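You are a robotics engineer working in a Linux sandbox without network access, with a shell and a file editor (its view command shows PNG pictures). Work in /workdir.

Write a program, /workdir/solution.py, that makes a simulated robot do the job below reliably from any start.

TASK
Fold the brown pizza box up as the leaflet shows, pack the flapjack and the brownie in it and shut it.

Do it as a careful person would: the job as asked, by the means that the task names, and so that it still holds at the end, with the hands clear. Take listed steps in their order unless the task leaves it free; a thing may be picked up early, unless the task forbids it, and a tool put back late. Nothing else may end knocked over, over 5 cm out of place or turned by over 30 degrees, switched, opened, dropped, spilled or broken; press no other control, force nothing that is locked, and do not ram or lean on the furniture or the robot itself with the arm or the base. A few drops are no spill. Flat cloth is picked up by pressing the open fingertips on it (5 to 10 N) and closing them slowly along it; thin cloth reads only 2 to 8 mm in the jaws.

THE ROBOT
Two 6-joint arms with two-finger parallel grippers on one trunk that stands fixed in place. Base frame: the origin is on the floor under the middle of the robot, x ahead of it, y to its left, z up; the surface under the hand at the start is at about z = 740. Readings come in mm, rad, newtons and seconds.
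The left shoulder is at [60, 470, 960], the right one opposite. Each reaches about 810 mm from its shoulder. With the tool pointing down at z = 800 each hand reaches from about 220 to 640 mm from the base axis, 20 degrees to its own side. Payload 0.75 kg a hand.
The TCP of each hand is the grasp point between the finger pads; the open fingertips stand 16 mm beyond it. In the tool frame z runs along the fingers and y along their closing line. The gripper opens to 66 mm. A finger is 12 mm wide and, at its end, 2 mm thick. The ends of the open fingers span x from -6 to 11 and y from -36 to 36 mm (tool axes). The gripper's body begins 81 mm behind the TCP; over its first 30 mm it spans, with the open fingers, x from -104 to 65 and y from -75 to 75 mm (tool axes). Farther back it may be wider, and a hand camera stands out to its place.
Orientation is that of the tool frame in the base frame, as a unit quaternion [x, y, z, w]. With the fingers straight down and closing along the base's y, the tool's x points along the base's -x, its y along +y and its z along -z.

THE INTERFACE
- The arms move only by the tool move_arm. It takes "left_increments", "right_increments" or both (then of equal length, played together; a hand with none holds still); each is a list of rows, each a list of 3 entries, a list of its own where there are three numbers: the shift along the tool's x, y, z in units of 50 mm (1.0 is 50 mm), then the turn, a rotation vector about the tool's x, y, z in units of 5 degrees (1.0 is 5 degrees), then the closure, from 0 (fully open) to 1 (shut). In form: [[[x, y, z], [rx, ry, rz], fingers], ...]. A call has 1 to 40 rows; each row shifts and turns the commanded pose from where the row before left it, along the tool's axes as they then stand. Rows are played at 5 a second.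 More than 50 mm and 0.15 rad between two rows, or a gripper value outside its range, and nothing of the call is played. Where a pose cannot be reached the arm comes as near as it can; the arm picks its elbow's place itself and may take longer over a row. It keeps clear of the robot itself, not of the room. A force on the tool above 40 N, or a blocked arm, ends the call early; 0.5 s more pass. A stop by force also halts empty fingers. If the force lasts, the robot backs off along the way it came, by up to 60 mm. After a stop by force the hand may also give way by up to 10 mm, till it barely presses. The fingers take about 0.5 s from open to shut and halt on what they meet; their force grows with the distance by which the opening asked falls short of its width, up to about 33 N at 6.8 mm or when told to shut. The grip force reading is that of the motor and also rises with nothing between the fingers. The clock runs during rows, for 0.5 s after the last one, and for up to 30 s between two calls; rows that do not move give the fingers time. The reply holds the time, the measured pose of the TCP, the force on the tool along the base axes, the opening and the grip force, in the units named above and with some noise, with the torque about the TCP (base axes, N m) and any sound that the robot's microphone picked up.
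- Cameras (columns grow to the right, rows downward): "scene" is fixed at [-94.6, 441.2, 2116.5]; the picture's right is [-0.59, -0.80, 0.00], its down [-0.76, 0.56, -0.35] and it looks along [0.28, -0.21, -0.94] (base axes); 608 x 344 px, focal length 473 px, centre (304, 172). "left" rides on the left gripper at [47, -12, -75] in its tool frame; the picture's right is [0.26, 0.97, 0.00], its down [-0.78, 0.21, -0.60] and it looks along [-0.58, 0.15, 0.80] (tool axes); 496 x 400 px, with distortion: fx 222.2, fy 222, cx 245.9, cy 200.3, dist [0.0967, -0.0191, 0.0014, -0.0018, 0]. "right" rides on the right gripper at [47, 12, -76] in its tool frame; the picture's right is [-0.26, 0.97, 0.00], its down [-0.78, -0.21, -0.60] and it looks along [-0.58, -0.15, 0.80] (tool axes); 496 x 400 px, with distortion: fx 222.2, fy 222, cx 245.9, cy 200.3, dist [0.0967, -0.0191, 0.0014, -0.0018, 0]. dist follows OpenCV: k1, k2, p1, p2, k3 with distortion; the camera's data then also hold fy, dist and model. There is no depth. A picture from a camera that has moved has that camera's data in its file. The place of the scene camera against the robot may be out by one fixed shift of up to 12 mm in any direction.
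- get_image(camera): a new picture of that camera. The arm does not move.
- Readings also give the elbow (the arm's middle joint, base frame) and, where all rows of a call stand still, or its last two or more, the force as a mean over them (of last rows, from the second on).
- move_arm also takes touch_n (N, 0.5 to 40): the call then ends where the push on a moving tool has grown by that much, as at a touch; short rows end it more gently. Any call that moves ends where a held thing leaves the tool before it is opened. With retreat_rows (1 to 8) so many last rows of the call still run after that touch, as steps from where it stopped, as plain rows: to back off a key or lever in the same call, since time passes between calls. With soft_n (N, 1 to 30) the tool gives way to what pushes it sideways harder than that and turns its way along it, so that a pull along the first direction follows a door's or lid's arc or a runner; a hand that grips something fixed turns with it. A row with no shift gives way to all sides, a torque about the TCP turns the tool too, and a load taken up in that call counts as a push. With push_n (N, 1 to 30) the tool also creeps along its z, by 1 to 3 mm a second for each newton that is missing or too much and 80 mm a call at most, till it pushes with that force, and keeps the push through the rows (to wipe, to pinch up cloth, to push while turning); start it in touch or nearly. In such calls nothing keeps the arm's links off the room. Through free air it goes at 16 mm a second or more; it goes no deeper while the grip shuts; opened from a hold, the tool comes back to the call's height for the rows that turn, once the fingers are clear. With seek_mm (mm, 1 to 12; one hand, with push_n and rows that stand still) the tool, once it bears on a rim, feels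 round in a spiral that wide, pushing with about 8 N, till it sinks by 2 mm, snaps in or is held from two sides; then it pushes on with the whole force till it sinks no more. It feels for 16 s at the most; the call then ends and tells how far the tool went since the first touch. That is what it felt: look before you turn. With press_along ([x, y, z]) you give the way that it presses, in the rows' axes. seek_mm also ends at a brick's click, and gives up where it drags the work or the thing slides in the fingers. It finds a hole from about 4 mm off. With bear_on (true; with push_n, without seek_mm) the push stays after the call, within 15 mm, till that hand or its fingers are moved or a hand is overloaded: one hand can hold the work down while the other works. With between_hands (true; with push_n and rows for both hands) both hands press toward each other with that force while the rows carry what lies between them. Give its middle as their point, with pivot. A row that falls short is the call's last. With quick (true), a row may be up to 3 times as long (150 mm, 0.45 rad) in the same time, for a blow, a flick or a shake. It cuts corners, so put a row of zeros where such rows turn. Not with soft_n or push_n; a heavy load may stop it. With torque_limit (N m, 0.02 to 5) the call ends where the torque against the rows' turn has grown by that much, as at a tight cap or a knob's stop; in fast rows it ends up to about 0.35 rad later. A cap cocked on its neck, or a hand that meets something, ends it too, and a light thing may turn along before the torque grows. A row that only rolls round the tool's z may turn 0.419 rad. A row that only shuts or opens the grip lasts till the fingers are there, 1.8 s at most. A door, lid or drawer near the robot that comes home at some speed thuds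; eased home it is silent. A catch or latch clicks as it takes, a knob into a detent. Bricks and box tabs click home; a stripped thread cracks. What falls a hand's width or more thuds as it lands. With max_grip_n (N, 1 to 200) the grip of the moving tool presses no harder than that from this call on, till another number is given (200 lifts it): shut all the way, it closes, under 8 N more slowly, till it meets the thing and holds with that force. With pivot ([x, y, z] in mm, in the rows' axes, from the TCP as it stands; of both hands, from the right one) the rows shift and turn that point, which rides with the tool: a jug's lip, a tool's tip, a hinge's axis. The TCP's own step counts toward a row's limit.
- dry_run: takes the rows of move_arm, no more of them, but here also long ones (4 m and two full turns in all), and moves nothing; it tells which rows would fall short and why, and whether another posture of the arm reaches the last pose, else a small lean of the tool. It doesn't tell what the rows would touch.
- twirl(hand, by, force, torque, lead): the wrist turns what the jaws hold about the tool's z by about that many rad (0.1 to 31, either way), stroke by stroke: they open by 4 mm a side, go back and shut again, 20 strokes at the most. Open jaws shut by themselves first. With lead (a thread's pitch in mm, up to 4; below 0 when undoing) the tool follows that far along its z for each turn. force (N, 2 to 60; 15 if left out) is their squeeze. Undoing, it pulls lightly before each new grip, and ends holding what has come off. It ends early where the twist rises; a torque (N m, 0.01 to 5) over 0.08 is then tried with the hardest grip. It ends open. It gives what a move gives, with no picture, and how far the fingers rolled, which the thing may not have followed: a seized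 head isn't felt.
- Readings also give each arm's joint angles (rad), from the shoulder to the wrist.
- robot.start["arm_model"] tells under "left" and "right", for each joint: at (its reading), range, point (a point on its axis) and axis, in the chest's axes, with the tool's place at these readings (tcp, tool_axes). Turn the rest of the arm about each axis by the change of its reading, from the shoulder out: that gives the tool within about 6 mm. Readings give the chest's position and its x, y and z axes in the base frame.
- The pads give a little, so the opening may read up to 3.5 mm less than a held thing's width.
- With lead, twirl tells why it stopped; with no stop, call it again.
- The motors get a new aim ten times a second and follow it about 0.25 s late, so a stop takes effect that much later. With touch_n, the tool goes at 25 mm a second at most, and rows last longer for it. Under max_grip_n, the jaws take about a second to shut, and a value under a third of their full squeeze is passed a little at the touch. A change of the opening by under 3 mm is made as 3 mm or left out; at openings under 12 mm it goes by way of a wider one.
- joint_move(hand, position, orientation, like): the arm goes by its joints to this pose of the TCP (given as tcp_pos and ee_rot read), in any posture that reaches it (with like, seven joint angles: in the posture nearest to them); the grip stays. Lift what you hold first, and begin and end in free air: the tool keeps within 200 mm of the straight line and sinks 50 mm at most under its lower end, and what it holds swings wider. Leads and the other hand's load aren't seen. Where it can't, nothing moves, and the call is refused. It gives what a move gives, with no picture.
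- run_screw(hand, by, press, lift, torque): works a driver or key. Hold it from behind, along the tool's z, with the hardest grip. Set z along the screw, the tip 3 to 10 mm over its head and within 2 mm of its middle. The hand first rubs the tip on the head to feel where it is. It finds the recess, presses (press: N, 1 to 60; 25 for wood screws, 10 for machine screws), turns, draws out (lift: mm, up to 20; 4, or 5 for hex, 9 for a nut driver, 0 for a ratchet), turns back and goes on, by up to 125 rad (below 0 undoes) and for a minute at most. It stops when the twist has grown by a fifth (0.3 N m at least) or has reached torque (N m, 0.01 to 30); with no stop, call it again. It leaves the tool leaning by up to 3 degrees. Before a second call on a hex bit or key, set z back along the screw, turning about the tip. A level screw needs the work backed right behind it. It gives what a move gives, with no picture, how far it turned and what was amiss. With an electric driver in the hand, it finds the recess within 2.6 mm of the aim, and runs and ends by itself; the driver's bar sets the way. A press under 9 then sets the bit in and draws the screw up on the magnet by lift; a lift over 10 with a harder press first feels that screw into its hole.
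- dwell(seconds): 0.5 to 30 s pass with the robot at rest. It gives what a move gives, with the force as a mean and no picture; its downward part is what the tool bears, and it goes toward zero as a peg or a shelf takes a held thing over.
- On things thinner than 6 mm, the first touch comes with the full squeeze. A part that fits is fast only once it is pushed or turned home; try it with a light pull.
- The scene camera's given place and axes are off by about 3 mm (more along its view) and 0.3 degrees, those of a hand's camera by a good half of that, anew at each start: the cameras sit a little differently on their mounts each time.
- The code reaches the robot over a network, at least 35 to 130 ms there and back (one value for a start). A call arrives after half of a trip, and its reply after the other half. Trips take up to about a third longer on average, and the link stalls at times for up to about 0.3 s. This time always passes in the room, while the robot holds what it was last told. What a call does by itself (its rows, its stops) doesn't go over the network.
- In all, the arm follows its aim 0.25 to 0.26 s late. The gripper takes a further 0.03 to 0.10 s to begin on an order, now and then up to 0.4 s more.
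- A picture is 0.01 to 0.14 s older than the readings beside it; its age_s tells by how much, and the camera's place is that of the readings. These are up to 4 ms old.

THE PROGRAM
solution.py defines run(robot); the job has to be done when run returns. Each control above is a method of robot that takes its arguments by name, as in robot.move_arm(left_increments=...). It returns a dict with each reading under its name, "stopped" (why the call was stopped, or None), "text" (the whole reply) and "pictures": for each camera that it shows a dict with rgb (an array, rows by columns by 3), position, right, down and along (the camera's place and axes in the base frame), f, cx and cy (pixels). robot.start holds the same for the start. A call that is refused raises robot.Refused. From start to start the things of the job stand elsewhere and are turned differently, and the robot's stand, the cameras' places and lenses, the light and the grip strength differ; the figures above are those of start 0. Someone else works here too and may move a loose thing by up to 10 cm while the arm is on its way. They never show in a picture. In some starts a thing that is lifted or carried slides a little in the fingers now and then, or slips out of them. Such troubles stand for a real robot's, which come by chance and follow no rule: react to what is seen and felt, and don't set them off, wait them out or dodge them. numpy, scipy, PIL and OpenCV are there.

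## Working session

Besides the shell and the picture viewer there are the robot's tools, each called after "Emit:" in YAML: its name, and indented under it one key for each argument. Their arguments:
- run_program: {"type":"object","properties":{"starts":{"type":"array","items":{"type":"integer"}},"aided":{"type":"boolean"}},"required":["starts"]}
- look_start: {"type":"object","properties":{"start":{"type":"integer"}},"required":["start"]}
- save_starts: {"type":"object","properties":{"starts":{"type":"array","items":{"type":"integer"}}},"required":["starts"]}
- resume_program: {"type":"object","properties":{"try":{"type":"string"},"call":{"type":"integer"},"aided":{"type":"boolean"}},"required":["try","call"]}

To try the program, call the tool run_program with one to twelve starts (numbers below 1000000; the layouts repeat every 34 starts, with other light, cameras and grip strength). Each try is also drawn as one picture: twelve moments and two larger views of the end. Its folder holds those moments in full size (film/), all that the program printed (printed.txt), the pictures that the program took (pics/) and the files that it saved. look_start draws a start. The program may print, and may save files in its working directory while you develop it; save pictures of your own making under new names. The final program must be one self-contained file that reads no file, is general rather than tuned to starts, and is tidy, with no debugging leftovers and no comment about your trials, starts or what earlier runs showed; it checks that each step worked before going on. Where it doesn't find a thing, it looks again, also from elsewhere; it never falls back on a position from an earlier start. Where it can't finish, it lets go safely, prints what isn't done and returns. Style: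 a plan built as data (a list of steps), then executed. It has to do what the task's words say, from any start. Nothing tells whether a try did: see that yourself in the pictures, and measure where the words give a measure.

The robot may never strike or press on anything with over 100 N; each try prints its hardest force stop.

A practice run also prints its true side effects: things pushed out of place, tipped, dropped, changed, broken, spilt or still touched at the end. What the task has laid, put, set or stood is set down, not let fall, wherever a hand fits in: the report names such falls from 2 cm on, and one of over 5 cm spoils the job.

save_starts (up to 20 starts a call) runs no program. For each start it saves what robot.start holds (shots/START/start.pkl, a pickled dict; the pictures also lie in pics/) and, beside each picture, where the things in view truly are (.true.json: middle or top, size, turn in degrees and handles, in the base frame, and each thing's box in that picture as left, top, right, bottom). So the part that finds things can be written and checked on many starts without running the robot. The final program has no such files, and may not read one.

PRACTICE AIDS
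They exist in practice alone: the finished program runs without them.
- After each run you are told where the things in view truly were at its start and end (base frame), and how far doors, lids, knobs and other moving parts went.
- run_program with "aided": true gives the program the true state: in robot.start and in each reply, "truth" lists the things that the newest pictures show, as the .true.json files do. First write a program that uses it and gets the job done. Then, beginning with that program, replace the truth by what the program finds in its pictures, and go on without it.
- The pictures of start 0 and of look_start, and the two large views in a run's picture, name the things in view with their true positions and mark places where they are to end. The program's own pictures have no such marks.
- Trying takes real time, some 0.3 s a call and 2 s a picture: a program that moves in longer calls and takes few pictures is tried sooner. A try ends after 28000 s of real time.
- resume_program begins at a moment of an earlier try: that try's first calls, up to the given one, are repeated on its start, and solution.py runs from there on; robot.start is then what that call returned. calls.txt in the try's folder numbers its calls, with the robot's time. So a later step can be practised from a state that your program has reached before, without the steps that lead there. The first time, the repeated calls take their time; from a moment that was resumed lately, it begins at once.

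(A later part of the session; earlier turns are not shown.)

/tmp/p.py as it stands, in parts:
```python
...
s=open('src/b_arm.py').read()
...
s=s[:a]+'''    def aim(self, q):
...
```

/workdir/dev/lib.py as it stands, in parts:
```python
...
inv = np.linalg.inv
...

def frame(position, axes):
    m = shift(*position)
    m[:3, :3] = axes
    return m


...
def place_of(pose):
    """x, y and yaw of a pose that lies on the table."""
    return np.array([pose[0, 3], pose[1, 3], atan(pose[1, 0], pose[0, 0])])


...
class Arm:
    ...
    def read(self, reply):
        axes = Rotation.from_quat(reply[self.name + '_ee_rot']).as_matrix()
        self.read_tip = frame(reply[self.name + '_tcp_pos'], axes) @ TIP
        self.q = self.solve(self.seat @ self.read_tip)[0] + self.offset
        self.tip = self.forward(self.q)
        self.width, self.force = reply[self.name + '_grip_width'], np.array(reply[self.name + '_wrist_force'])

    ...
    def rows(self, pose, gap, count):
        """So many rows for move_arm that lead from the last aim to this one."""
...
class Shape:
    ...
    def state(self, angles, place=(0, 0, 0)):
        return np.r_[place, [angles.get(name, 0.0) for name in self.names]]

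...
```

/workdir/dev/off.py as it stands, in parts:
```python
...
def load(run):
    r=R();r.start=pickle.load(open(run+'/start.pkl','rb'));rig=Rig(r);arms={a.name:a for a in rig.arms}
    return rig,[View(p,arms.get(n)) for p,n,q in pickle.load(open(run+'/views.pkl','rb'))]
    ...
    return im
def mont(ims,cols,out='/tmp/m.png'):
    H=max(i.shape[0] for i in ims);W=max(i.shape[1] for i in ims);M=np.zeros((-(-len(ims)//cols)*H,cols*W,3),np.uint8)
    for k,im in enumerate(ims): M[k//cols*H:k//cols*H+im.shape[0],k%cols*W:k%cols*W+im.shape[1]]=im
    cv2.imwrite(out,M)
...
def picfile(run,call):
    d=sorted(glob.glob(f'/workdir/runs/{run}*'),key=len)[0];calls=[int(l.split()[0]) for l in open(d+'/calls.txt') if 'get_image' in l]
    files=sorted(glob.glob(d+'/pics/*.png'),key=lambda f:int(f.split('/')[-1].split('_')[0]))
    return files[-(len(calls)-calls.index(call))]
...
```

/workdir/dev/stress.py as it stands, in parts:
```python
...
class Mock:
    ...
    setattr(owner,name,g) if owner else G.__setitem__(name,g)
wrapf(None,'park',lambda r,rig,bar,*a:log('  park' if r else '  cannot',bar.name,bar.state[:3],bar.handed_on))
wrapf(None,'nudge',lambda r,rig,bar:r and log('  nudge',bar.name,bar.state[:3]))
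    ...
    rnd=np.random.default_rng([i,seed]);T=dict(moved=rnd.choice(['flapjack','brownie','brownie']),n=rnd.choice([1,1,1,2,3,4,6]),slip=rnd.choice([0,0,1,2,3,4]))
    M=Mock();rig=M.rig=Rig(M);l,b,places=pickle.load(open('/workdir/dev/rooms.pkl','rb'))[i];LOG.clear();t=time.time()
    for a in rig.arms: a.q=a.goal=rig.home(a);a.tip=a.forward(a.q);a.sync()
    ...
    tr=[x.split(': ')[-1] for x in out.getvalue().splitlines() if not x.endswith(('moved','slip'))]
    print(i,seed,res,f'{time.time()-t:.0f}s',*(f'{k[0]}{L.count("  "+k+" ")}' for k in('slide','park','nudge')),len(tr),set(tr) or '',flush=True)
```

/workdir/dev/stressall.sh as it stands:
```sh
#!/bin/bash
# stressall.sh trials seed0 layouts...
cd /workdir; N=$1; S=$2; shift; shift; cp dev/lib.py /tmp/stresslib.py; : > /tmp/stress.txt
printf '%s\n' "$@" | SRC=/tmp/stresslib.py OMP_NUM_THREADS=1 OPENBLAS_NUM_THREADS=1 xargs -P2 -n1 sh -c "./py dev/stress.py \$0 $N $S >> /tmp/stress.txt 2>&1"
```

Emit:
run_program:
  starts: [102,103,104,105,106,107,108,109,110,111,112,113]
  aided: false

```text
start 102: the program ran to its end; ended at 1221 s after 438 calls; force stops 0; side effects: none; picture: runs/079_start102/film.png
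truly, at the start (base frame, mm): brown pizza box middle [312.0, 179.0, 741.0], turned 24.0 degrees; flapjack middle [475.0, -83.0, 748.0], turned 42.0 degrees; brown pizza box inside top [311.0, 180.0, 743.0], turned 24.0 degrees; brownie middle [370.0, -205.0, 748.0], turned -156.0 degrees; brown pizza box inner wall middle [387.0, 11.0, 741.0], turned to -0.0 degrees (shut 90.0, open 0.0); brown pizza box wall top middle [374.0, 40.0, 741.0], turned to -0.0 degrees (shut 90.0, open 0.0); brown pizza box left front ear middle [255.0, 24.0, 741.0], turned to -0.0 degrees (shut 90.0, open 0.0); brown pizza box front wall middle [361.0, 69.0, 741.0], turned to -0.0 degrees (shut 90.0, open 0.0); brown pizza box right side middle [417.0, 226.0, 741.0], turned to -0.0 degrees (shut 90.0, open 0.0); brown pizza box left side middle [206.0, 132.0, 741.0], turned to 0.0 degrees (shut 90.0, open 0.0); brown pizza box back wall middle [262.0, 289.0, 741.0], turned to -0.0 degrees (shut 90.0, open 0.0); brown pizza box right front ear middle [465.0, 118.0, 741.0], turned to -0.0 degrees (shut 90.0, open 0.0); brown pizza box right back ear middle [368.0, 333.0, 741.0], turned to 0.0 degrees (shut 90.0, open 0.0); brown pizza box lid middle [215.0, 394.0, 741.0], turned to 0.0 degrees (shut 90.0, open 0.0); brown pizza box right lid wing middle [309.0, 439.0, 741.0], turned to 0.0 degrees (shut 90.0, open 0.0); leaflet middle [667.0, 308.0, 873.0], turned -90.0 degrees
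truly, at the end (base frame, mm): 
truly, parts that move: brown pizza box inner wall turns from 90 (shut) to 0 (open) degrees: -0 at the start, -0 to 100.3 on the way, 98.3 at the end; brown pizza box wall top turns from 90 (shut) to 0 (open) degrees: -0 at the start, -0.2 to 98.3 on the way, 80.9 at the end; brown pizza box left front ear turns from 90 (shut) to 0 (open) degrees: -0 at the start, -50 to 150.6 on the way, 89.6 at the end; brown pizza box front wall turns from 90 (shut) to 0 (open) degrees: -0 at the start, -1.2 to 90.5 on the way, 89.6 at the end; brown pizza box right side turns from 90 (shut) to 0 (open) degrees: -0 at the start, -0 to 158 on the way, 91 at the end; brown pizza box left side turns from 90 (shut) to 0 (open) degrees: 0 at the start, 0 to 152.4 on the way, 90.2 at the end; brown pizza box back wall turns from 90 (shut) to 0 (open) degrees: -0 at the start, -1 to 90.4 on the way, 87.9 at the end; brown pizza box right front ear turns from 90 (shut) to 0 (open) degrees: -0 at the start, -68.5 to 150.3 on the way, 89.6 at the end
The box is folded, packed and shut.

start 103: the program ran to its end; ended at 1322 s after 477 calls; force stops 0; side effects: none; picture: runs/079_start103/film.png
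truly, at the start (base frame, mm): brown pizza box middle [353.0, 118.0, 741.0], turned 39.0 degrees; flapjack middle [399.0, -146.0, 748.0], turned -160.0 degrees; brown pizza box inside top [352.0, 119.0, 743.0], turned 39.0 degrees; brownie middle [634.0, 119.0, 748.0], turned 34.0 degrees; brown pizza box left front ear middle [338.0, -46.0, 741.0], turned to -0.0 degrees (shut 90.0, open 0.0); brown pizza box wall top middle [449.0, 0.0, 741.0], turned to -0.0 degrees (shut 90.0, open 0.0); brown pizza box front wall middle [429.0, 25.0, 741.0], turned to -0.0 degrees (shut 90.0, open 0.0); brown pizza box inner wall middle [469.0, -24.0, 741.0], turned to -0.0 degrees (shut 90.0, open 0.0); brown pizza box left side middle [264.0, 45.0, 741.0], turned to 0.0 degrees (shut 90.0, open 0.0); brown pizza box right back ear middle [368.0, 282.0, 741.0], turned to 0.0 degrees (shut 90.0, open 0.0); brown pizza box back wall middle [277.0, 211.0, 741.0], turned to -0.0 degrees (shut 90.0, open 0.0); brown pizza box right side middle [443.0, 191.0, 741.0], turned to -0.0 degrees (shut 90.0, open 0.0); brown pizza box right lid wing middle [283.0, 369.0, 741.0], turned to 0.0 degrees (shut 90.0, open 0.0); leaflet middle [513.0, 434.0, 873.0], turned -45.0 degrees; brown pizza box lid middle [205.0, 301.0, 741.0], turned to 0.0 degrees (shut 90.0, open 0.0); brown pizza box right front ear middle [517.0, 100.0, 741.0], turned to -0.0 degrees (shut 90.0, open 0.0)
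truly, at the end (base frame, mm): leaflet middle [513.0, 434.0, 873.0], turned -45.0 degrees
truly, parts that move: brown pizza box left front ear turns from 90 (shut) to 0 (open) degrees: -0 at the start, -58.2 to 151.8 on the way, 89.6 at the end; brown pizza box wall top turns from 90 (shut) to 0 (open) degrees: -0 at the start, -0.2 to 98.3 on the way, 80.3 at the end; brown pizza box front wall turns from 90 (shut) to 0 (open) degrees: -0 at the start, -0.5 to 90.6 on the way, 89.6 at the end; brown pizza box inner wall turns from 90 (shut) to 0 (open) degrees: -0 at the start, -0 to 100.2 on the way, 98.9 at the end; brown pizza box left side turns from 90 (shut) to 0 (open) degrees: 0 at the start, 0 to 154.8 on the way, 91.3 at the end; brown pizza box right back ear turns from 90 (shut) to 0 (open) degrees: 0 at the start, -72.4 to 150.8 on the way, 89.5 at the end; brown pizza box back wall turns from 90 (shut) to 0 (open) degrees: -0 at the start, -1 to 90.4 on the way, 87.8 at the end; brown pizza box right side turns from 90 (shut) to 0 (open) degrees: -0 at the start, -0 to 159.2 on the way, 90.8 at the end
fold up the right wing: the finger rode over the edge
The box is folded, packed and shut.

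start 104: the program ran to its end; ended at 1277 s after 456 calls; force stops 0; side effects: none; picture: runs/079_start104/film.png
truly, at the start (base frame, mm): brown pizza box middle [390.0, 108.0, 741.0], turned -23.0 degrees; flapjack middle [318.0, -188.0, 748.0], turned -95.0 degrees; brown pizza box inside top [391.0, 110.0, 743.0], turned -23.0 degrees; brownie middle [556.0, -246.0, 748.0], turned -80.0 degrees; brown pizza box front wall middle [344.0, -3.0, 741.0], turned to -0.0 degrees (shut 90.0, open 0.0); brown pizza box wall top middle [331.0, -32.0, 741.0], turned to -0.0 degrees (shut 90.0, open 0.0); brown pizza box left side middle [284.0, 153.0, 741.0], turned to 0.0 degrees (shut 90.0, open 0.0); brown pizza box left front ear middle [239.0, 44.0, 741.0], turned to -0.0 degrees (shut 90.0, open 0.0); brown pizza box inner wall middle [319.0, -61.0, 741.0], turned to -0.0 degrees (shut 90.0, open 0.0); brown pizza box right side middle [496.0, 64.0, 741.0], turned to -0.0 degrees (shut 90.0, open 0.0); brown pizza box right front ear middle [451.0, -45.0, 741.0], turned to -0.0 degrees (shut 90.0, open 0.0); brown pizza box back wall middle [437.0, 219.0, 741.0], turned to -0.0 degrees (shut 90.0, open 0.0); brown pizza box left back ear middle [330.0, 261.0, 741.0], turned to 0.0 degrees (shut 90.0, open 0.0); brown pizza box right back ear middle [542.0, 172.0, 741.0], turned to 0.0 degrees (shut 90.0, open 0.0); brown pizza box lid middle [481.0, 325.0, 741.0], turned to 0.0 degrees (shut 90.0, open 0.0); brown pizza box left lid wing middle [386.0, 369.0, 741.0], turned to 0.0 degrees (shut 90.0, open 0.0)
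truly, at the end (base frame, mm): 
truly, parts that move: brown pizza box front wall turns from 90 (shut) to 0 (open) degrees: -0 at the start, -0.2 to 90.5 on the way, 89.6 at the end; brown pizza box wall top turns from 90 (shut) to 0 (open) degrees: -0 at the start, -0.3 to 97.1 on the way, 80.6 at the end; brown pizza box left side turns from 90 (shut) to 0 (open) degrees: 0 at the start, 0 to 154.9 on the way, 90.8 at the end; brown pizza box left front ear turns from 90 (shut) to 0 (open) degrees: -0 at the start, -58.5 to 150 on the way, 89.6 at the end; brown pizza box inner wall turns from 90 (shut) to 0 (open) degrees: -0 at the start, -0 to 100.4 on the way, 98.6 at the end; brown pizza box right side turns from 90 (shut) to 0 (open) degrees: -0 at the start, -0 to 159.2 on the way, 89.6 at the end; brown pizza box right front ear turns from 90 (shut) to 0 (open) degrees: -0 at the start, -72.4 to 150.9 on the way, 89.6 at the end; brown pizza box back wall turns from 90 (shut) to 0 (open) degrees: -0 at the start, -1.3 to 90.4 on the way, 88.2 at the end
pack the brownie: a thing is not where it was
The box is folded, packed and shut.

start 105: the program ran to its end; ended at 1205 s after 442 calls; force stops 0; side effects: none; picture: runs/079_start105/film.png
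truly, at the start (base frame, mm): brown pizza box middle [421.0, 111.0, 741.0], turned 4.0 degrees; flapjack middle [328.0, -304.0, 748.0], turned 114.0 degrees; brown pizza box inside top [421.0, 113.0, 743.0], turned 4.0 degrees; brownie middle [611.0, -190.0, 748.0], turned -136.0 degrees; brown pizza box left side middle [306.0, 103.0, 741.0], turned to 0.0 degrees (shut 90.0, open 0.0); brown pizza box left front ear middle [315.0, -15.0, 741.0], turned to -0.0 degrees (shut 90.0, open 0.0); brown pizza box front wall middle [430.0, -9.0, 741.0], turned to -0.0 degrees (shut 90.0, open 0.0); brown pizza box wall top middle [432.0, -41.0, 741.0], turned to -0.0 degrees (shut 90.0, open 0.0); brown pizza box left back ear middle [297.0, 220.0, 741.0], turned to 0.0 degrees (shut 90.0, open 0.0); brown pizza box back wall middle [412.0, 231.0, 741.0], turned to -0.0 degrees (shut 90.0, open 0.0); brown pizza box inner wall middle [434.0, -72.0, 741.0], turned to -0.0 degrees (shut 90.0, open 0.0); brown pizza box right side middle [536.0, 120.0, 741.0], turned to -0.0 degrees (shut 90.0, open 0.0); brown pizza box right front ear middle [544.0, 2.0, 741.0], turned to -0.0 degrees (shut 90.0, open 0.0); brown pizza box right back ear middle [527.0, 237.0, 741.0], turned to 0.0 degrees (shut 90.0, open 0.0); brown pizza box left lid wing middle [299.0, 342.0, 741.0], turned to 0.0 degrees (shut 90.0, open 0.0); brown pizza box lid middle [403.0, 346.0, 741.0], turned to 0.0 degrees (shut 90.0, open 0.0)
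truly, at the end (base frame, mm): 
truly, parts that move: brown pizza box left side turns from 90 (shut) to 0 (open) degrees: 0 at the start, 0 to 158.5 on the way, 91 at the end; brown pizza box left front ear turns from 90 (shut) to 0 (open) degrees: -0 at the start, -70.1 to 150.1 on the way, 89.6 at the end; brown pizza box front wall turns from 90 (shut) to 0 (open) degrees: -0 at the start, -0.2 to 90.5 on the way, 89.6 at the end; brown pizza box wall top turns from 90 (shut) to 0 (open) degrees: -0 at the start, -0.2 to 97.1 on the way, 81.4 at the end; brown pizza box left back ear turns from 90 (shut) to 0 (open) degrees: 0 at the start, -70 to 149 on the way, 89.5 at the end; brown pizza box back wall turns from 90 (shut) to 0 (open) degrees: -0 at the start, -1.2 to 90.4 on the way, 87.9 at the end; brown pizza box inner wall turns from 90 (shut) to 0 (open) degrees: -0 at the start, -0 to 110.3 on the way, 97.8 at the end; brown pizza box right side turns from 90 (shut) to 0 (open) degrees: -0 at the start, -0 to 160.1 on the way, 90.5 at the end
fold up the left wing: the finger slipped off the edge
The box is folded, packed and shut.

start 106: the program ran to its end; ended at 1438 s after 531 calls; force stops 0; side effects: none; picture: runs/079_start106/film.png
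truly, at the start (base frame, mm): brown pizza box middle [280.0, 250.0, 741.0], turned 51.0 degrees; flapjack middle [490.0, -105.0, 748.0], turned -140.0 degrees; brown pizza box inside top [279.0, 251.0, 743.0], turned 51.0 degrees; brownie middle [586.0, 55.0, 748.0], turned 27.0 degrees; leaflet middle [476.0, 475.0, 873.0], turned -44.0 degrees; brown pizza box right side middle [353.0, 339.0, 741.0], turned to -0.0 degrees (shut 90.0, open 0.0); brown pizza box left front ear middle [298.0, 86.0, 741.0], turned to -0.0 degrees (shut 90.0, open 0.0); brown pizza box right back ear middle [262.0, 413.0, 741.0], turned to 0.0 degrees (shut 90.0, open 0.0); brown pizza box inner wall middle [422.0, 133.0, 741.0], turned to -0.0 degrees (shut 90.0, open 0.0); brown pizza box right front ear middle [444.0, 264.0, 741.0], turned to -0.0 degrees (shut 90.0, open 0.0); brown pizza box wall top middle [398.0, 153.0, 741.0], turned to -0.0 degrees (shut 90.0, open 0.0); brown pizza box front wall middle [373.0, 173.0, 741.0], turned to -0.0 degrees (shut 90.0, open 0.0); brown pizza box left side middle [207.0, 161.0, 741.0], turned to 0.0 degrees (shut 90.0, open 0.0); brown pizza box back wall middle [187.0, 326.0, 741.0], turned to -0.0 degrees (shut 90.0, open 0.0); brown pizza box right lid wing middle [161.0, 482.0, 741.0], turned to 0.0 degrees (shut 90.0, open 0.0); brown pizza box lid middle [98.0, 399.0, 741.0], turned to 0.0 degrees (shut 90.0, open 0.0)
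truly, at the end (base frame, mm): leaflet middle [476.0, 475.0, 873.0], turned -44.0 degrees
truly, parts that move: brown pizza box right side turns from 90 (shut) to 0 (open) degrees: -0 at the start, -0 to 158.6 on the way, 90.4 at the end; brown pizza box left front ear turns from 90 (shut) to 0 (open) degrees: -0 at the start, -54.6 to 151.2 on the way, 89.6 at the end; brown pizza box right back ear turns from 90 (shut) to 0 (open) degrees: 0 at the start, -70.4 to 151.6 on the way, 89.5 at the end; brown pizza box inner wall turns from 90 (shut) to 0 (open) degrees: -0 at the start, -0 to 100.5 on the way, 99.1 at the end; brown pizza box right front ear turns from 90 (shut) to 0 (open) degrees: -0 at the start, -70.5 to 150.9 on the way, 89.6 at the end; brown pizza box wall top turns from 90 (shut) to 0 (open) degrees: -0 at the start, -0.2 to 98.1 on the way, 80 at the end; brown pizza box front wall turns from 90 (shut) to 0 (open) degrees: -0 at the start, -0.4 to 90.5 on the way, 89.6 at the end; brown pizza box left side turns from 90 (shut) to 0 (open) degrees: 0 at the start, 0 to 153.7 on the way, 90.4 at the end
shut the lid: a thing is not where it was
The box is folded, packed and shut.

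start 107: the program ran to its end; ended at 1301 s after 458 calls; force stops 0; side effects: none; picture: runs/079_start107/film.png
truly, at the start (base frame, mm): brown pizza box middle [428.0, 212.0, 741.0], turned 2.0 degrees; flapjack middle [287.0, -102.0, 748.0], turned 3.0 degrees; brown pizza box inside top [428.0, 214.0, 743.0], turned 2.0 degrees; brownie middle [480.0, -168.0, 748.0], turned 93.0 degrees; brown pizza box left side middle [313.0, 208.0, 741.0], turned to 0.0 degrees (shut 90.0, open 0.0); brown pizza box left back ear middle [310.0, 326.0, 741.0], turned to 0.0 degrees (shut 90.0, open 0.0); brown pizza box back wall middle [424.0, 332.0, 741.0], turned to -0.0 degrees (shut 90.0, open 0.0); brown pizza box left front ear middle [317.0, 91.0, 741.0], turned to -0.0 degrees (shut 90.0, open 0.0); brown pizza box front wall middle [432.0, 92.0, 741.0], turned to -0.0 degrees (shut 90.0, open 0.0); brown pizza box wall top middle [433.0, 60.0, 741.0], turned to -0.0 degrees (shut 90.0, open 0.0); brown pizza box right side middle [543.0, 216.0, 741.0], turned to -0.0 degrees (shut 90.0, open 0.0); brown pizza box inner wall middle [434.0, 29.0, 741.0], turned to -0.0 degrees (shut 90.0, open 0.0); brown pizza box right back ear middle [539.0, 333.0, 741.0], turned to 0.0 degrees (shut 90.0, open 0.0); brown pizza box right front ear middle [547.0, 98.0, 741.0], turned to -0.0 degrees (shut 90.0, open 0.0); brown pizza box left lid wing middle [316.0, 447.0, 741.0], turned to 0.0 degrees (shut 90.0, open 0.0); brown pizza box lid middle [421.0, 447.0, 741.0], turned to 0.0 degrees (shut 90.0, open 0.0)
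truly, at the end (base frame, mm): 
truly, parts that move: brown pizza box left side turns from 90 (shut) to 0 (open) degrees: 0 at the start, 0 to 146.7 on the way, 91.2 at the end; brown pizza box left back ear turns from 90 (shut) to 0 (open) degrees: 0 at the start, -27.9 to 147.8 on the way, 89.5 at the end; brown pizza box back wall turns from 90 (shut) to 0 (open) degrees: -0 at the start, -1 to 90.4 on the way, 87.9 at the end; brown pizza box left front ear turns from 90 (shut) to 0 (open) degrees: -0 at the start, -27.9 to 150.7 on the way, 89.6 at the end; brown pizza box front wall turns from 90 (shut) to 0 (open) degrees: -0 at the start, -4 to 90.5 on the way, 89.6 at the end; brown pizza box wall top turns from 90 (shut) to 0 (open) degrees: -0 at the start, -0.2 to 98 on the way, 80.7 at the end; brown pizza box right side turns from 90 (shut) to 0 (open) degrees: -0 at the start, -0 to 159.5 on the way, 89.9 at the end; brown pizza box inner wall turns from 90 (shut) to 0 (open) degrees: -0 at the start, -0 to 99.7 on the way, 98.5 at the end
The box is folded, packed and shut.

start 108: the program ran to its end; ended at 1140 s after 400 calls; force stops 0; side effects: none; picture: runs/079_start108/film.png
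truly, at the start (base frame, mm): brown pizza box middle [395.0, 107.0, 741.0], turned 17.0 degrees; flapjack middle [262.0, -291.0, 748.0], turned -142.0 degrees; brown pizza box inside top [394.0, 109.0, 743.0], turned 17.0 degrees; brownie middle [516.0, -238.0, 748.0], turned -152.0 degrees; brown pizza box left side middle [285.0, 74.0, 741.0], turned to 0.0 degrees (shut 90.0, open 0.0); brown pizza box left front ear middle [319.0, -38.0, 741.0], turned to -0.0 degrees (shut 90.0, open 0.0); brown pizza box front wall middle [430.0, -8.0, 741.0], turned to -0.0 degrees (shut 90.0, open 0.0); brown pizza box wall top middle [439.0, -38.0, 741.0], turned to -0.0 degrees (shut 90.0, open 0.0); brown pizza box left back ear middle [251.0, 187.0, 741.0], turned to 0.0 degrees (shut 90.0, open 0.0); brown pizza box inner wall middle [448.0, -68.0, 741.0], turned to -0.0 degrees (shut 90.0, open 0.0); brown pizza box back wall middle [360.0, 222.0, 741.0], turned to -0.0 degrees (shut 90.0, open 0.0); brown pizza box right side middle [505.0, 140.0, 741.0], turned to -0.0 degrees (shut 90.0, open 0.0); brown pizza box right front ear middle [539.0, 28.0, 741.0], turned to -0.0 degrees (shut 90.0, open 0.0); brown pizza box right back ear middle [471.0, 253.0, 741.0], turned to 0.0 degrees (shut 90.0, open 0.0); brown pizza box lid middle [327.0, 333.0, 741.0], turned to 0.0 degrees (shut 90.0, open 0.0); brown pizza box left lid wing middle [226.0, 306.0, 741.0], turned to 0.0 degrees (shut 90.0, open 0.0)
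truly, at the end (base frame, mm): 
truly, parts that move: brown pizza box left side turns from 90 (shut) to 0 (open) degrees: 0 at the start, 0 to 154.3 on the way, 91.1 at the end; brown pizza box left front ear turns from 90 (shut) to 0 (open) degrees: -0 at the start, -56.6 to 150.4 on the way, 89.6 at the end; brown pizza box front wall turns from 90 (shut) to 0 (open) degrees: -0 at the start, -0.3 to 90.5 on the way, 89.6 at the end; brown pizza box wall top turns from 90 (shut) to 0 (open) degrees: -0 at the start, -0.2 to 98.2 on the way, 81.5 at the end; brown pizza box left back ear turns from 90 (shut) to 0 (open) degrees: 0 at the start, -56.5 to 150.5 on the way, 89.5 at the end; brown pizza box inner wall turns from 90 (shut) to 0 (open) degrees: -0 at the start, -0 to 100.5 on the way, 97.7 at the end; brown pizza box back wall turns from 90 (shut) to 0 (open) degrees: -0 at the start, -0.5 to 90.4 on the way, 87.9 at the end; brown pizza box right side turns from 90 (shut) to 0 (open) degrees: -0 at the start, -0 to 159.2 on the way, 89.6 at the end
The box is folded, packed and shut.

start 109: the program ran to its end; ended at 1234 s after 476 calls; force stops 0; side effects: none; picture: runs/079_start109/film.png
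truly, at the start (base frame, mm): brown pizza box middle [288.0, 333.0, 741.0], turned 76.0 degrees; flapjack middle [506.0, -31.0, 748.0], turned -117.0 degrees; brown pizza box inside top [286.0, 333.0, 743.0], turned 76.0 degrees; brownie middle [658.0, 119.0, 748.0], turned -101.0 degrees; brown pizza box right side middle [315.0, 445.0, 741.0], turned to -0.0 degrees (shut 90.0, open 0.0); brown pizza box front wall middle [404.0, 304.0, 741.0], turned to -0.0 degrees (shut 90.0, open 0.0); brown pizza box right front ear middle [430.0, 416.0, 741.0], turned to -0.0 degrees (shut 90.0, open 0.0); brown pizza box back wall middle [171.0, 362.0, 741.0], turned to -0.0 degrees (shut 90.0, open 0.0); brown pizza box right back ear middle [201.0, 473.0, 741.0], turned to 0.0 degrees (shut 90.0, open 0.0); brown pizza box wall top middle [435.0, 296.0, 741.0], turned to -0.0 degrees (shut 90.0, open 0.0); brown pizza box left side middle [260.0, 221.0, 741.0], turned to 0.0 degrees (shut 90.0, open 0.0); brown pizza box inner wall middle [466.0, 289.0, 741.0], turned to -0.0 degrees (shut 90.0, open 0.0); brown pizza box left front ear middle [374.0, 193.0, 741.0], turned to -0.0 degrees (shut 90.0, open 0.0); brown pizza box left back ear middle [146.0, 250.0, 741.0], turned to 0.0 degrees (shut 90.0, open 0.0); leaflet middle [513.0, 585.0, 873.0], turned -45.0 degrees
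truly, at the end (base frame, mm): brown pizza box middle [411.0, 92.0, 741.0], turned 20.0 degrees; leaflet middle [513.0, 585.0, 873.0], turned -45.0 degrees
truly, parts that move: brown pizza box right side turns from 90 (shut) to 0 (open) degrees: -0 at the start, -0 to 154.8 on the way, 89.5 at the end; brown pizza box front wall turns from 90 (shut) to 0 (open) degrees: -0 at the start, -0.1 to 90.5 on the way, 89.6 at the end; brown pizza box right front ear turns from 90 (shut) to 0 (open) degrees: -0 at the start, -58 to 149 on the way, 89.6 at the end; brown pizza box back wall turns from 90 (shut) to 0 (open) degrees: -0 at the start, -1.5 to 90.4 on the way, 89.3 at the end; brown pizza box right back ear turns from 90 (shut) to 0 (open) degrees: 0 at the start, -57.9 to 151 on the way, 89.6 at the end; brown pizza box wall top turns from 90 (shut) to 0 (open) degrees: -0 at the start, -0.3 to 98 on the way, 81.2 at the end; brown pizza box left side turns from 90 (shut) to 0 (open) degrees: 0 at the start, 0 to 149.4 on the way, 89.7 at the end; brown pizza box inner wall turns from 90 (shut) to 0 (open) degrees: -0 at the start, -0 to 99.8 on the way, 98 at the end
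The box is folded, packed and shut.

start 110: the program ran to its end; ended at 1328 s after 491 calls; force stops 0; side effects: none; picture: runs/079_start110/film.png
truly, at the start (base frame, mm): brown pizza box middle [283.0, 240.0, 741.0], turned 59.0 degrees; flapjack middle [451.0, -115.0, 748.0], turned 170.0 degrees; brown pizza box inside top [281.0, 241.0, 743.0], turned 59.0 degrees; brownie middle [641.0, 104.0, 748.0], turned 41.0 degrees; brown pizza box left front ear middle [324.0, 80.0, 741.0], turned to -0.0 degrees (shut 90.0, open 0.0); brown pizza box left side middle [223.0, 141.0, 741.0], turned to 0.0 degrees (shut 90.0, open 0.0); leaflet middle [506.0, 478.0, 873.0], turned -44.0 degrees; brown pizza box front wall middle [386.0, 177.0, 741.0], turned to -0.0 degrees (shut 90.0, open 0.0); brown pizza box wall top middle [413.0, 161.0, 741.0], turned to -0.0 degrees (shut 90.0, open 0.0); brown pizza box inner wall middle [440.0, 145.0, 741.0], turned to -0.0 degrees (shut 90.0, open 0.0); brown pizza box right side middle [343.0, 338.0, 741.0], turned to -0.0 degrees (shut 90.0, open 0.0); brown pizza box right front ear middle [443.0, 277.0, 741.0], turned to -0.0 degrees (shut 90.0, open 0.0); brown pizza box back wall middle [180.0, 302.0, 741.0], turned to -0.0 degrees (shut 90.0, open 0.0); brown pizza box right back ear middle [242.0, 399.0, 741.0], turned to 0.0 degrees (shut 90.0, open 0.0)
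truly, at the end (base frame, mm): leaflet middle [506.0, 478.0, 873.0], turned -44.0 degrees
truly, parts that move: brown pizza box left front ear turns from 90 (shut) to 0 (open) degrees: -0 at the start, -59.9 to 152.1 on the way, 89.6 at the end; brown pizza box left side turns from 90 (shut) to 0 (open) degrees: 0 at the start, 0 to 155.3 on the way, 91.1 at the end; brown pizza box front wall turns from 90 (shut) to 0 (open) degrees: -0 at the start, -0 to 90.5 on the way, 89.6 at the end; brown pizza box wall top turns from 90 (shut) to 0 (open) degrees: -0 at the start, -0.2 to 98.3 on the way, 80 at the end; brown pizza box inner wall turns from 90 (shut) to 0 (open) degrees: -0 at the start, -0 to 100.4 on the way, 99.1 at the end; brown pizza box right side turns from 90 (shut) to 0 (open) degrees: -0 at the start, -0 to 156.2 on the way, 89.8 at the end; brown pizza box right front ear turns from 90 (shut) to 0 (open) degrees: -0 at the start, -62.9 to 149.2 on the way, 89.6 at the end; brown pizza box back wall turns from 90 (shut) to 0 (open) degrees: -0 at the start, -0.9 to 90.4 on the way, 87.9 at the end
fold up the right wall: a thing is not where it was
The box is folded, packed and shut.

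start 111: the program ran to its end; ended at 1408 s after 518 calls; force stops 0; side effects: none; picture: runs/079_start111/film.png
truly, at the start (base frame, mm): brown pizza box middle [258.0, 273.0, 741.0], turned 63.0 degrees; flapjack middle [265.0, -37.0, 748.0], turned -150.0 degrees; brown pizza box inside top [256.0, 273.0, 743.0], turned 63.0 degrees; brownie middle [439.0, -45.0, 748.0], turned -52.0 degrees; leaflet middle [406.0, 530.0, 873.0], turned -42.0 degrees; brown pizza box right side middle [309.0, 376.0, 741.0], turned to -0.0 degrees (shut 90.0, open 0.0); brown pizza box right front ear middle [414.0, 322.0, 741.0], turned to -0.0 degrees (shut 90.0, open 0.0); brown pizza box right back ear middle [204.0, 428.0, 741.0], turned to 0.0 degrees (shut 90.0, open 0.0); brown pizza box front wall middle [365.0, 219.0, 741.0], turned to -0.0 degrees (shut 90.0, open 0.0); brown pizza box back wall middle [150.0, 327.0, 741.0], turned to -0.0 degrees (shut 90.0, open 0.0); brown pizza box wall top middle [394.0, 204.0, 741.0], turned to -0.0 degrees (shut 90.0, open 0.0); brown pizza box inner wall middle [422.0, 190.0, 741.0], turned to -0.0 degrees (shut 90.0, open 0.0); brown pizza box left side middle [206.0, 170.0, 741.0], turned to 0.0 degrees (shut 90.0, open 0.0); brown pizza box left front ear middle [311.0, 117.0, 741.0], turned to -0.0 degrees (shut 90.0, open 0.0)
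truly, at the end (base frame, mm): leaflet middle [406.0, 530.0, 873.0], turned -42.0 degrees
truly, parts that move: brown pizza box right side turns from 90 (shut) to 0 (open) degrees: -0 at the start, -0 to 155 on the way, 89.5 at the end; brown pizza box right front ear turns from 90 (shut) to 0 (open) degrees: -0 at the start, -59 to 150.7 on the way, 89.6 at the end; brown pizza box right back ear turns from 90 (shut) to 0 (open) degrees: 0 at the start, -59 to 150.7 on the way, 89.6 at the end; brown pizza box front wall turns from 90 (shut) to 0 (open) degrees: -0 at the start, -1.3 to 90.5 on the way, 89.6 at the end; brown pizza box back wall turns from 90 (shut) to 0 (open) degrees: -0 at the start, -1 to 90.4 on the way, 89.3 at the end; brown pizza box wall top turns from 90 (shut) to 0 (open) degrees: -0 at the start, -0.3 to 98.3 on the way, 80 at the end; brown pizza box inner wall turns from 90 (shut) to 0 (open) degrees: -0 at the start, -0 to 100.5 on the way, 99.1 at the end; brown pizza box left side turns from 90 (shut) to 0 (open) degrees: 0 at the start, 0 to 154.2 on the way, 91.1 at the end
fold up the right wall: a thing is not where it was
The box is folded, packed and shut.

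start 112: the program ran to its end; ended at 1286 s after 465 calls; force stops 0; side effects: none; picture: runs/079_start112/film.png
truly, at the start (base frame, mm): brown pizza box middle [293.0, 221.0, 741.0], turned 60.0 degrees; flapjack middle [467.0, -126.0, 748.0], turned 70.0 degrees; brown pizza box inside top [292.0, 222.0, 743.0], turned 60.0 degrees; brownie middle [560.0, 26.0, 748.0], turned 89.0 degrees; brown pizza box right side middle [350.0, 321.0, 741.0], turned to -0.0 degrees (shut 90.0, open 0.0); brown pizza box right front ear middle [452.0, 262.0, 741.0], turned to -0.0 degrees (shut 90.0, open 0.0); brown pizza box left front ear middle [338.0, 63.0, 741.0], turned to -0.0 degrees (shut 90.0, open 0.0); brown pizza box front wall middle [397.0, 161.0, 741.0], turned to -0.0 degrees (shut 90.0, open 0.0); brown pizza box wall top middle [425.0, 145.0, 741.0], turned to -0.0 degrees (shut 90.0, open 0.0); leaflet middle [429.0, 518.0, 873.0], turned -45.0 degrees; brown pizza box right back ear middle [248.0, 379.0, 741.0], turned to 0.0 degrees (shut 90.0, open 0.0); brown pizza box inner wall middle [452.0, 130.0, 741.0], turned to -0.0 degrees (shut 90.0, open 0.0); brown pizza box back wall middle [189.0, 281.0, 741.0], turned to -0.0 degrees (shut 90.0, open 0.0); brown pizza box left side middle [236.0, 121.0, 741.0], turned to 0.0 degrees (shut 90.0, open 0.0); brown pizza box lid middle [89.0, 338.0, 741.0], turned to 0.0 degrees (shut 90.0, open 0.0)
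truly, at the end (base frame, mm): leaflet middle [429.0, 518.0, 873.0], turned -45.0 degrees
truly, parts that move: brown pizza box right side turns from 90 (shut) to 0 (open) degrees: -0 at the start, -0 to 154.5 on the way, 90.5 at the end; brown pizza box right front ear turns from 90 (shut) to 0 (open) degrees: -0 at the start, -57.2 to 150.5 on the way, 89.6 at the end; brown pizza box left front ear turns from 90 (shut) to 0 (open) degrees: -0 at the start, -56.3 to 151.1 on the way, 89.6 at the end; brown pizza box front wall turns from 90 (shut) to 0 (open) degrees: -0 at the start, -0.1 to 90.5 on the way, 89.6 at the end; brown pizza box wall top turns from 90 (shut) to 0 (open) degrees: -0 at the start, -0.2 to 98.2 on the way, 80.2 at the end; brown pizza box right back ear turns from 90 (shut) to 0 (open) degrees: 0 at the start, -57.1 to 150.7 on the way, 89.5 at the end; brown pizza box inner wall turns from 90 (shut) to 0 (open) degrees: -0 at the start, -0 to 100.3 on the way, 99 at the end; brown pizza box back wall turns from 90 (shut) to 0 (open) degrees: -0 at the start, -1.4 to 90.4 on the way, 87.8 at the end
The box is folded, packed and shut.

start 113: the program ran to its end; ended at 1361 s after 499 calls; force stops 0; side effects: none; picture: runs/079_start113/film.png
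truly, at the start (base frame, mm): brown pizza box middle [351.0, 260.0, 741.0], turned 69.0 degrees; flapjack middle [589.0, -71.0, 748.0], turned 7.0 degrees; brown pizza box inside top [349.0, 261.0, 743.0], turned 69.0 degrees; brownie middle [598.0, 106.0, 748.0], turned -87.0 degrees; brown pizza box back wall middle [239.0, 303.0, 741.0], turned to -0.0 degrees (shut 90.0, open 0.0); brown pizza box left side middle [309.0, 153.0, 741.0], turned to 0.0 degrees (shut 90.0, open 0.0); brown pizza box right side middle [392.0, 367.0, 741.0], turned to -0.0 degrees (shut 90.0, open 0.0); brown pizza box front wall middle [463.0, 217.0, 741.0], turned to -0.0 degrees (shut 90.0, open 0.0); brown pizza box left back ear middle [200.0, 195.0, 741.0], turned to 0.0 degrees (shut 90.0, open 0.0); brown pizza box right back ear middle [283.0, 410.0, 741.0], turned to 0.0 degrees (shut 90.0, open 0.0); brown pizza box wall top middle [493.0, 205.0, 741.0], turned to -0.0 degrees (shut 90.0, open 0.0); brown pizza box left front ear middle [419.0, 110.0, 741.0], turned to -0.0 degrees (shut 90.0, open 0.0); brown pizza box right front ear middle [502.0, 325.0, 741.0], turned to -0.0 degrees (shut 90.0, open 0.0); brown pizza box inner wall middle [522.0, 194.0, 741.0], turned to -0.0 degrees (shut 90.0, open 0.0); brown pizza box lid middle [131.0, 345.0, 741.0], turned to 0.0 degrees (shut 90.0, open 0.0); brown pizza box right lid wing middle [166.0, 444.0, 741.0], turned to 0.0 degrees (shut 90.0, open 0.0)
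truly, at the end (base frame, mm): brown pizza box middle [422.0, 85.0, 741.0], turned 12.0 degrees; leaflet middle [492.0, 557.0, 873.0], turned -47.0 degrees
truly, parts that move: brown pizza box back wall turns from 90 (shut) to 0 (open) degrees: -0 at the start, -1 to 90.4 on the way, 87.9 at the end; brown pizza box left side turns from 90 (shut) to 0 (open) degrees: 0 at the start, 0 to 148.9 on the way, 89.8 at the end; brown pizza box right side turns from 90 (shut) to 0 (open) degrees: -0 at the start, -0 to 153.8 on the way, 90.4 at the end; brown pizza box front wall turns from 90 (shut) to 0 (open) degrees: -0 at the start, -0.6 to 90.5 on the way, 89.6 at the end; brown pizza box left back ear turns from 90 (shut) to 0 (open) degrees: 0 at the start, -36.2 to 150.4 on the way, 89.5 at the end; brown pizza box right back ear turns from 90 (shut) to 0 (open) degrees: 0 at the start, -54.8 to 150.9 on the way, 89.5 at the end; brown pizza box wall top turns from 90 (shut) to 0 (open) degrees: -0 at the start, -0.2 to 98 on the way, 81.2 at the end; brown pizza box left front ear turns from 90 (shut) to 0 (open) degrees: -0 at the start, -36.3 to 149.2 on the way, 89.6 at the end
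The box is folded, packed and shut.
```

```bash
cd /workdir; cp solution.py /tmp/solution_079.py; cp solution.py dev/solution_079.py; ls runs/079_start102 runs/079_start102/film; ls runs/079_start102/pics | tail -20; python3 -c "
from PIL import Image;import glob
for f in sorted(glob.glob('runs/079_start102/film/*'))[-3:]+['runs/079_start102/film.png']: print(f,Image.open(f).size)"
```

```text
runs/079_start102:
calls.txt
film
film.png
pics
printed.txt
solution.py

runs/079_start102/film:
00_0s.png
01_39s.png
02_86s.png
03_143s.png
04_204s.png
05_293s.png
06_405s.png
07_564s.png
08_783s.png
09_918s.png
10_1081s.png
11_1221s.png
436_left.json
436_left.png
440_left.json
440_left.png
443_left.json
443_left.png
445_left.json
445_left.png
457_left.json
457_left.png
460_left.json
460_left.png
464_right.json
464_right.png
472_right.json
472_right.png
487_left.json
487_left.png
490_left.json
490_left.png
runs/079_start102/film/09_918s.png (640, 400)
runs/079_start102/film/10_1081s.png (640, 400)
runs/079_start102/film/11_1221s.png (640, 400)
runs/079_start102/film.png (1280, 1000)
```

View /workdir/runs/079_start111/film.png

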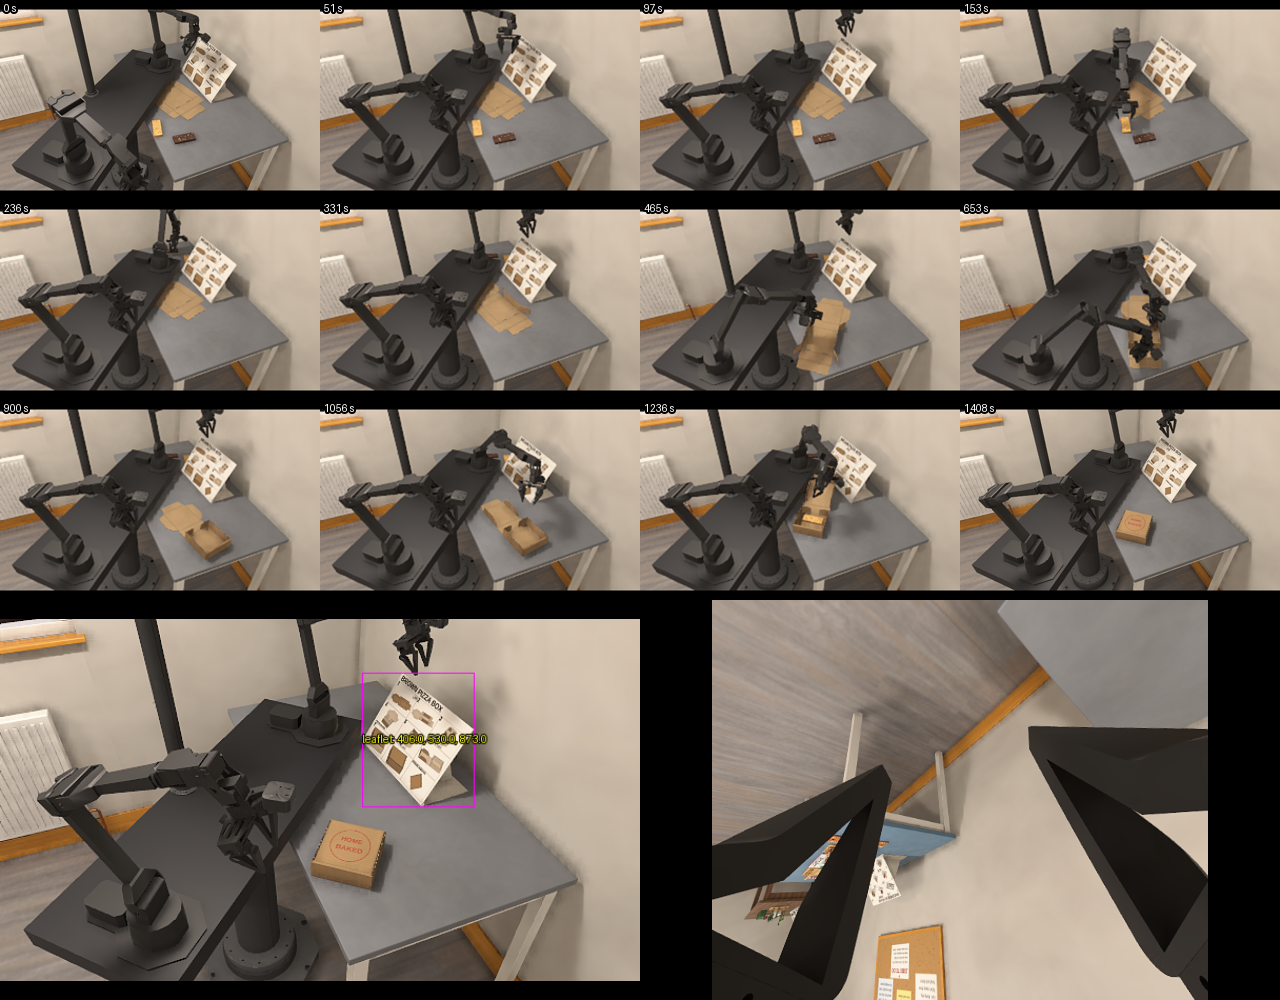

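```bash
cd /workdir; cat > dev/ends.py <<'E'
"""ends.py RUN: for each start, the picture with both bars packed and the last two pictures"""
import sys,glob,cv2,numpy as np,json
run=sys.argv[1];rows=[]
def score(im):
    "brownie-dark pixels and flapjack-bright pixels in the middle"
    c=im[60:300,110:390].astype(int);b,g,r=c[...,0],c[...,1],c[...,2]
    return ((r>1.25*g)&(r<110)&(r>30)).sum()
for d in sorted(glob.glob(f'/workdir/runs/{run}_start*'),key=lambda s:int(s.split('start')[-1])):
    fs=sorted([f for f in glob.glob(d+'/pics/*.png') if 'scene' not in f],key=lambda f:int(f.split('/')[-1].split('_')[0]))
    ims=[cv2.imread(f) for f in fs[-11:]]
    high=[k for k,f in enumerate(fs[-11:-3]) if json.load(open(f[:-4]+'.json'))['position'][2]>1020]
    k=max(high or [0],key=lambda k:score(ims[k])*(1+k*.1))
    t=[cv2.resize(im[20:340,68:428],(216,192),interpolation=cv2.INTER_AREA) for im in (ims[k],ims[-2],ims[-1])]
    cv2.putText(t[0],d.split('start')[-1],(4,16),0,.55,(0,255,255),2);rows.append(np.hstack(t))
if len(rows)%2: rows.append(rows[0]*0)
cv2.imwrite('/tmp/m.png',np.vstack([np.hstack(rows[k:k+2]) for k in range(0,len(rows),2)]))
E
python3 dev/ends.py 079
```

```text
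(no output)
```

View /tmp/m.png

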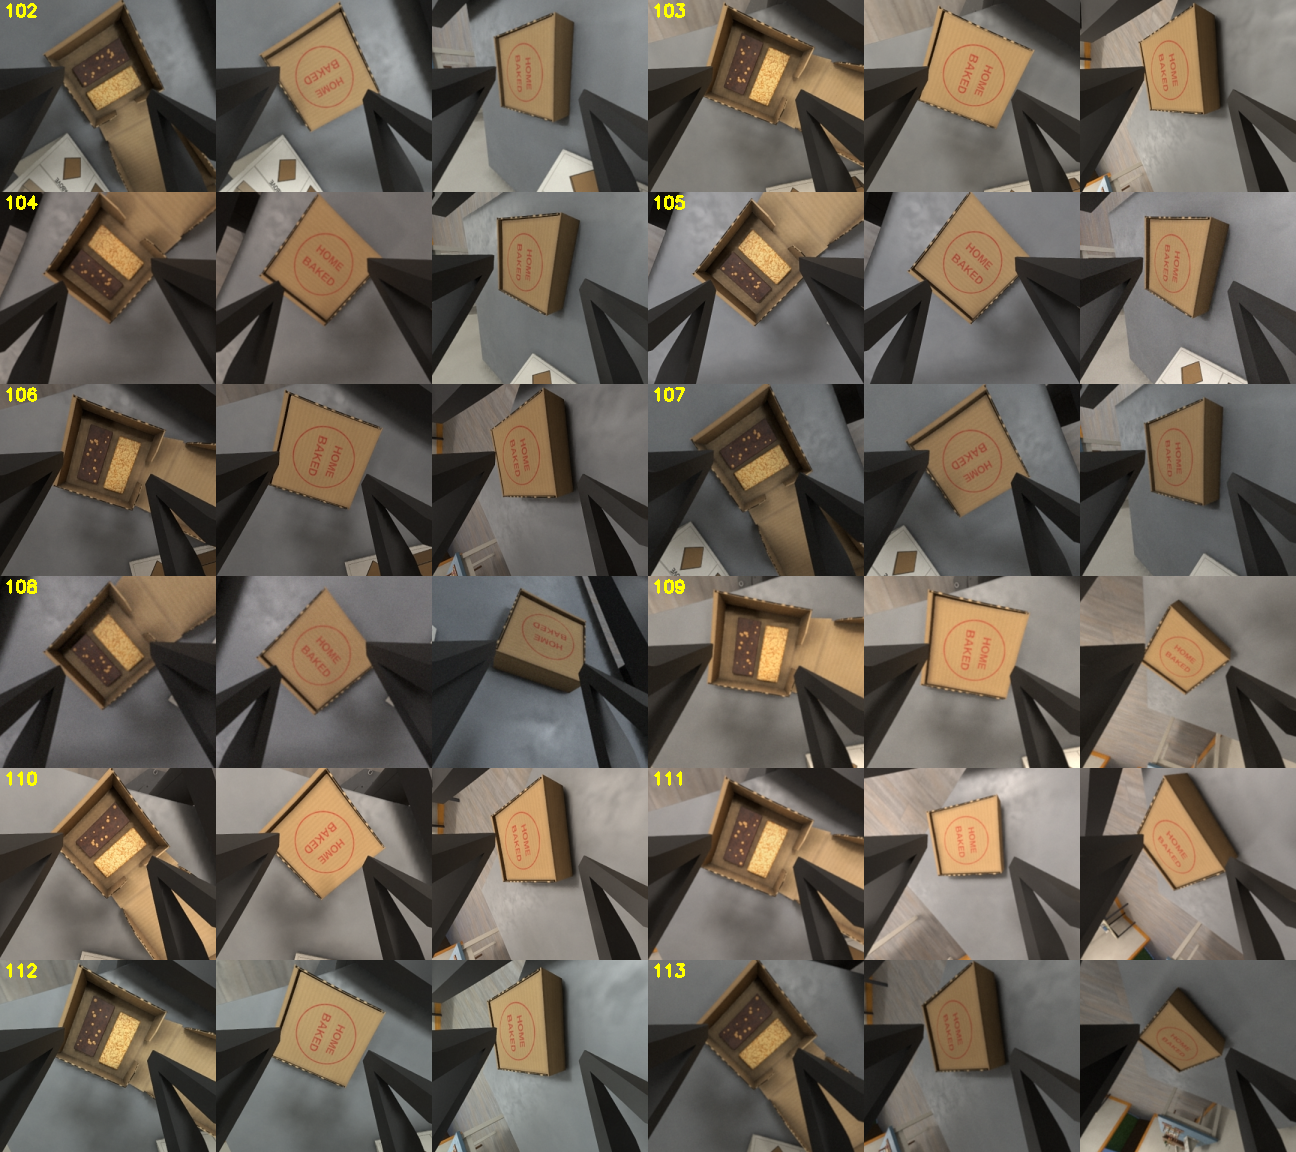

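```bash
cd /workdir; python3 - <<'E'
s=open('dev/stress.py').read()
s=s.replace("bar.state[:3],bar.handed_on))","bar.state[:3],bar.handed_on,'ONCARD %s'%place_of(inv(rig.room.box.pose)@bar.pose) if r and bar.height else ''))")
s=s.replace("    M=Mock()","    if os.environ.get('CALM'): T.update(n=-1,slip=-1)\n    M=Mock()")
s=s.replace("for k in('slide','park','nudge')),","for k in('slide','park','nudge')),f'c{L.count(\"ONCARD\")}',")
open('dev/stress.py','w').write(s)
E
CALM=1 dev/stressall.sh 1 100 1 4 7 8 9 10 11 13 15 21 23 25 27 31 32; sort -n /tmp/stress.txt; grep ONCARD /tmp/stress/*_100.txt
```

```text
1 100 done 26s s7 p2 n1 c1 0 
4 100 done 32s s11 p4 n0 c0 0 
7 100 done 25s s9 p2 n0 c0 0 
8 100 done 25s s10 p2 n1 c0 0 
9 100 done 56s s10 p3 n0 c0 0 
10 100 done 26s s8 p3 n0 c0 0 
11 100 done 28s s8 p3 n1 c0 0 
13 100 done 29s s8 p2 n2 c0 0 
15 100 done 27s s7 p3 n2 c0 0 
21 100 done 22s s8 p1 n1 c0 0 
23 100 done 29s s10 p3 n0 c0 0 
25 100 done 29s s8 p3 n1 c0 0 
27 100 done 28s s11 p2 n0 c0 0 
31 100 done 25s s7 p2 n0 c0 0 
32 100 done 30s s8 p2 n0 c0 0 
/tmp/stress/1_100.txt:  park flapjack [ 387.   29. -171.] True ONCARD [-30. -90. 150.]
```

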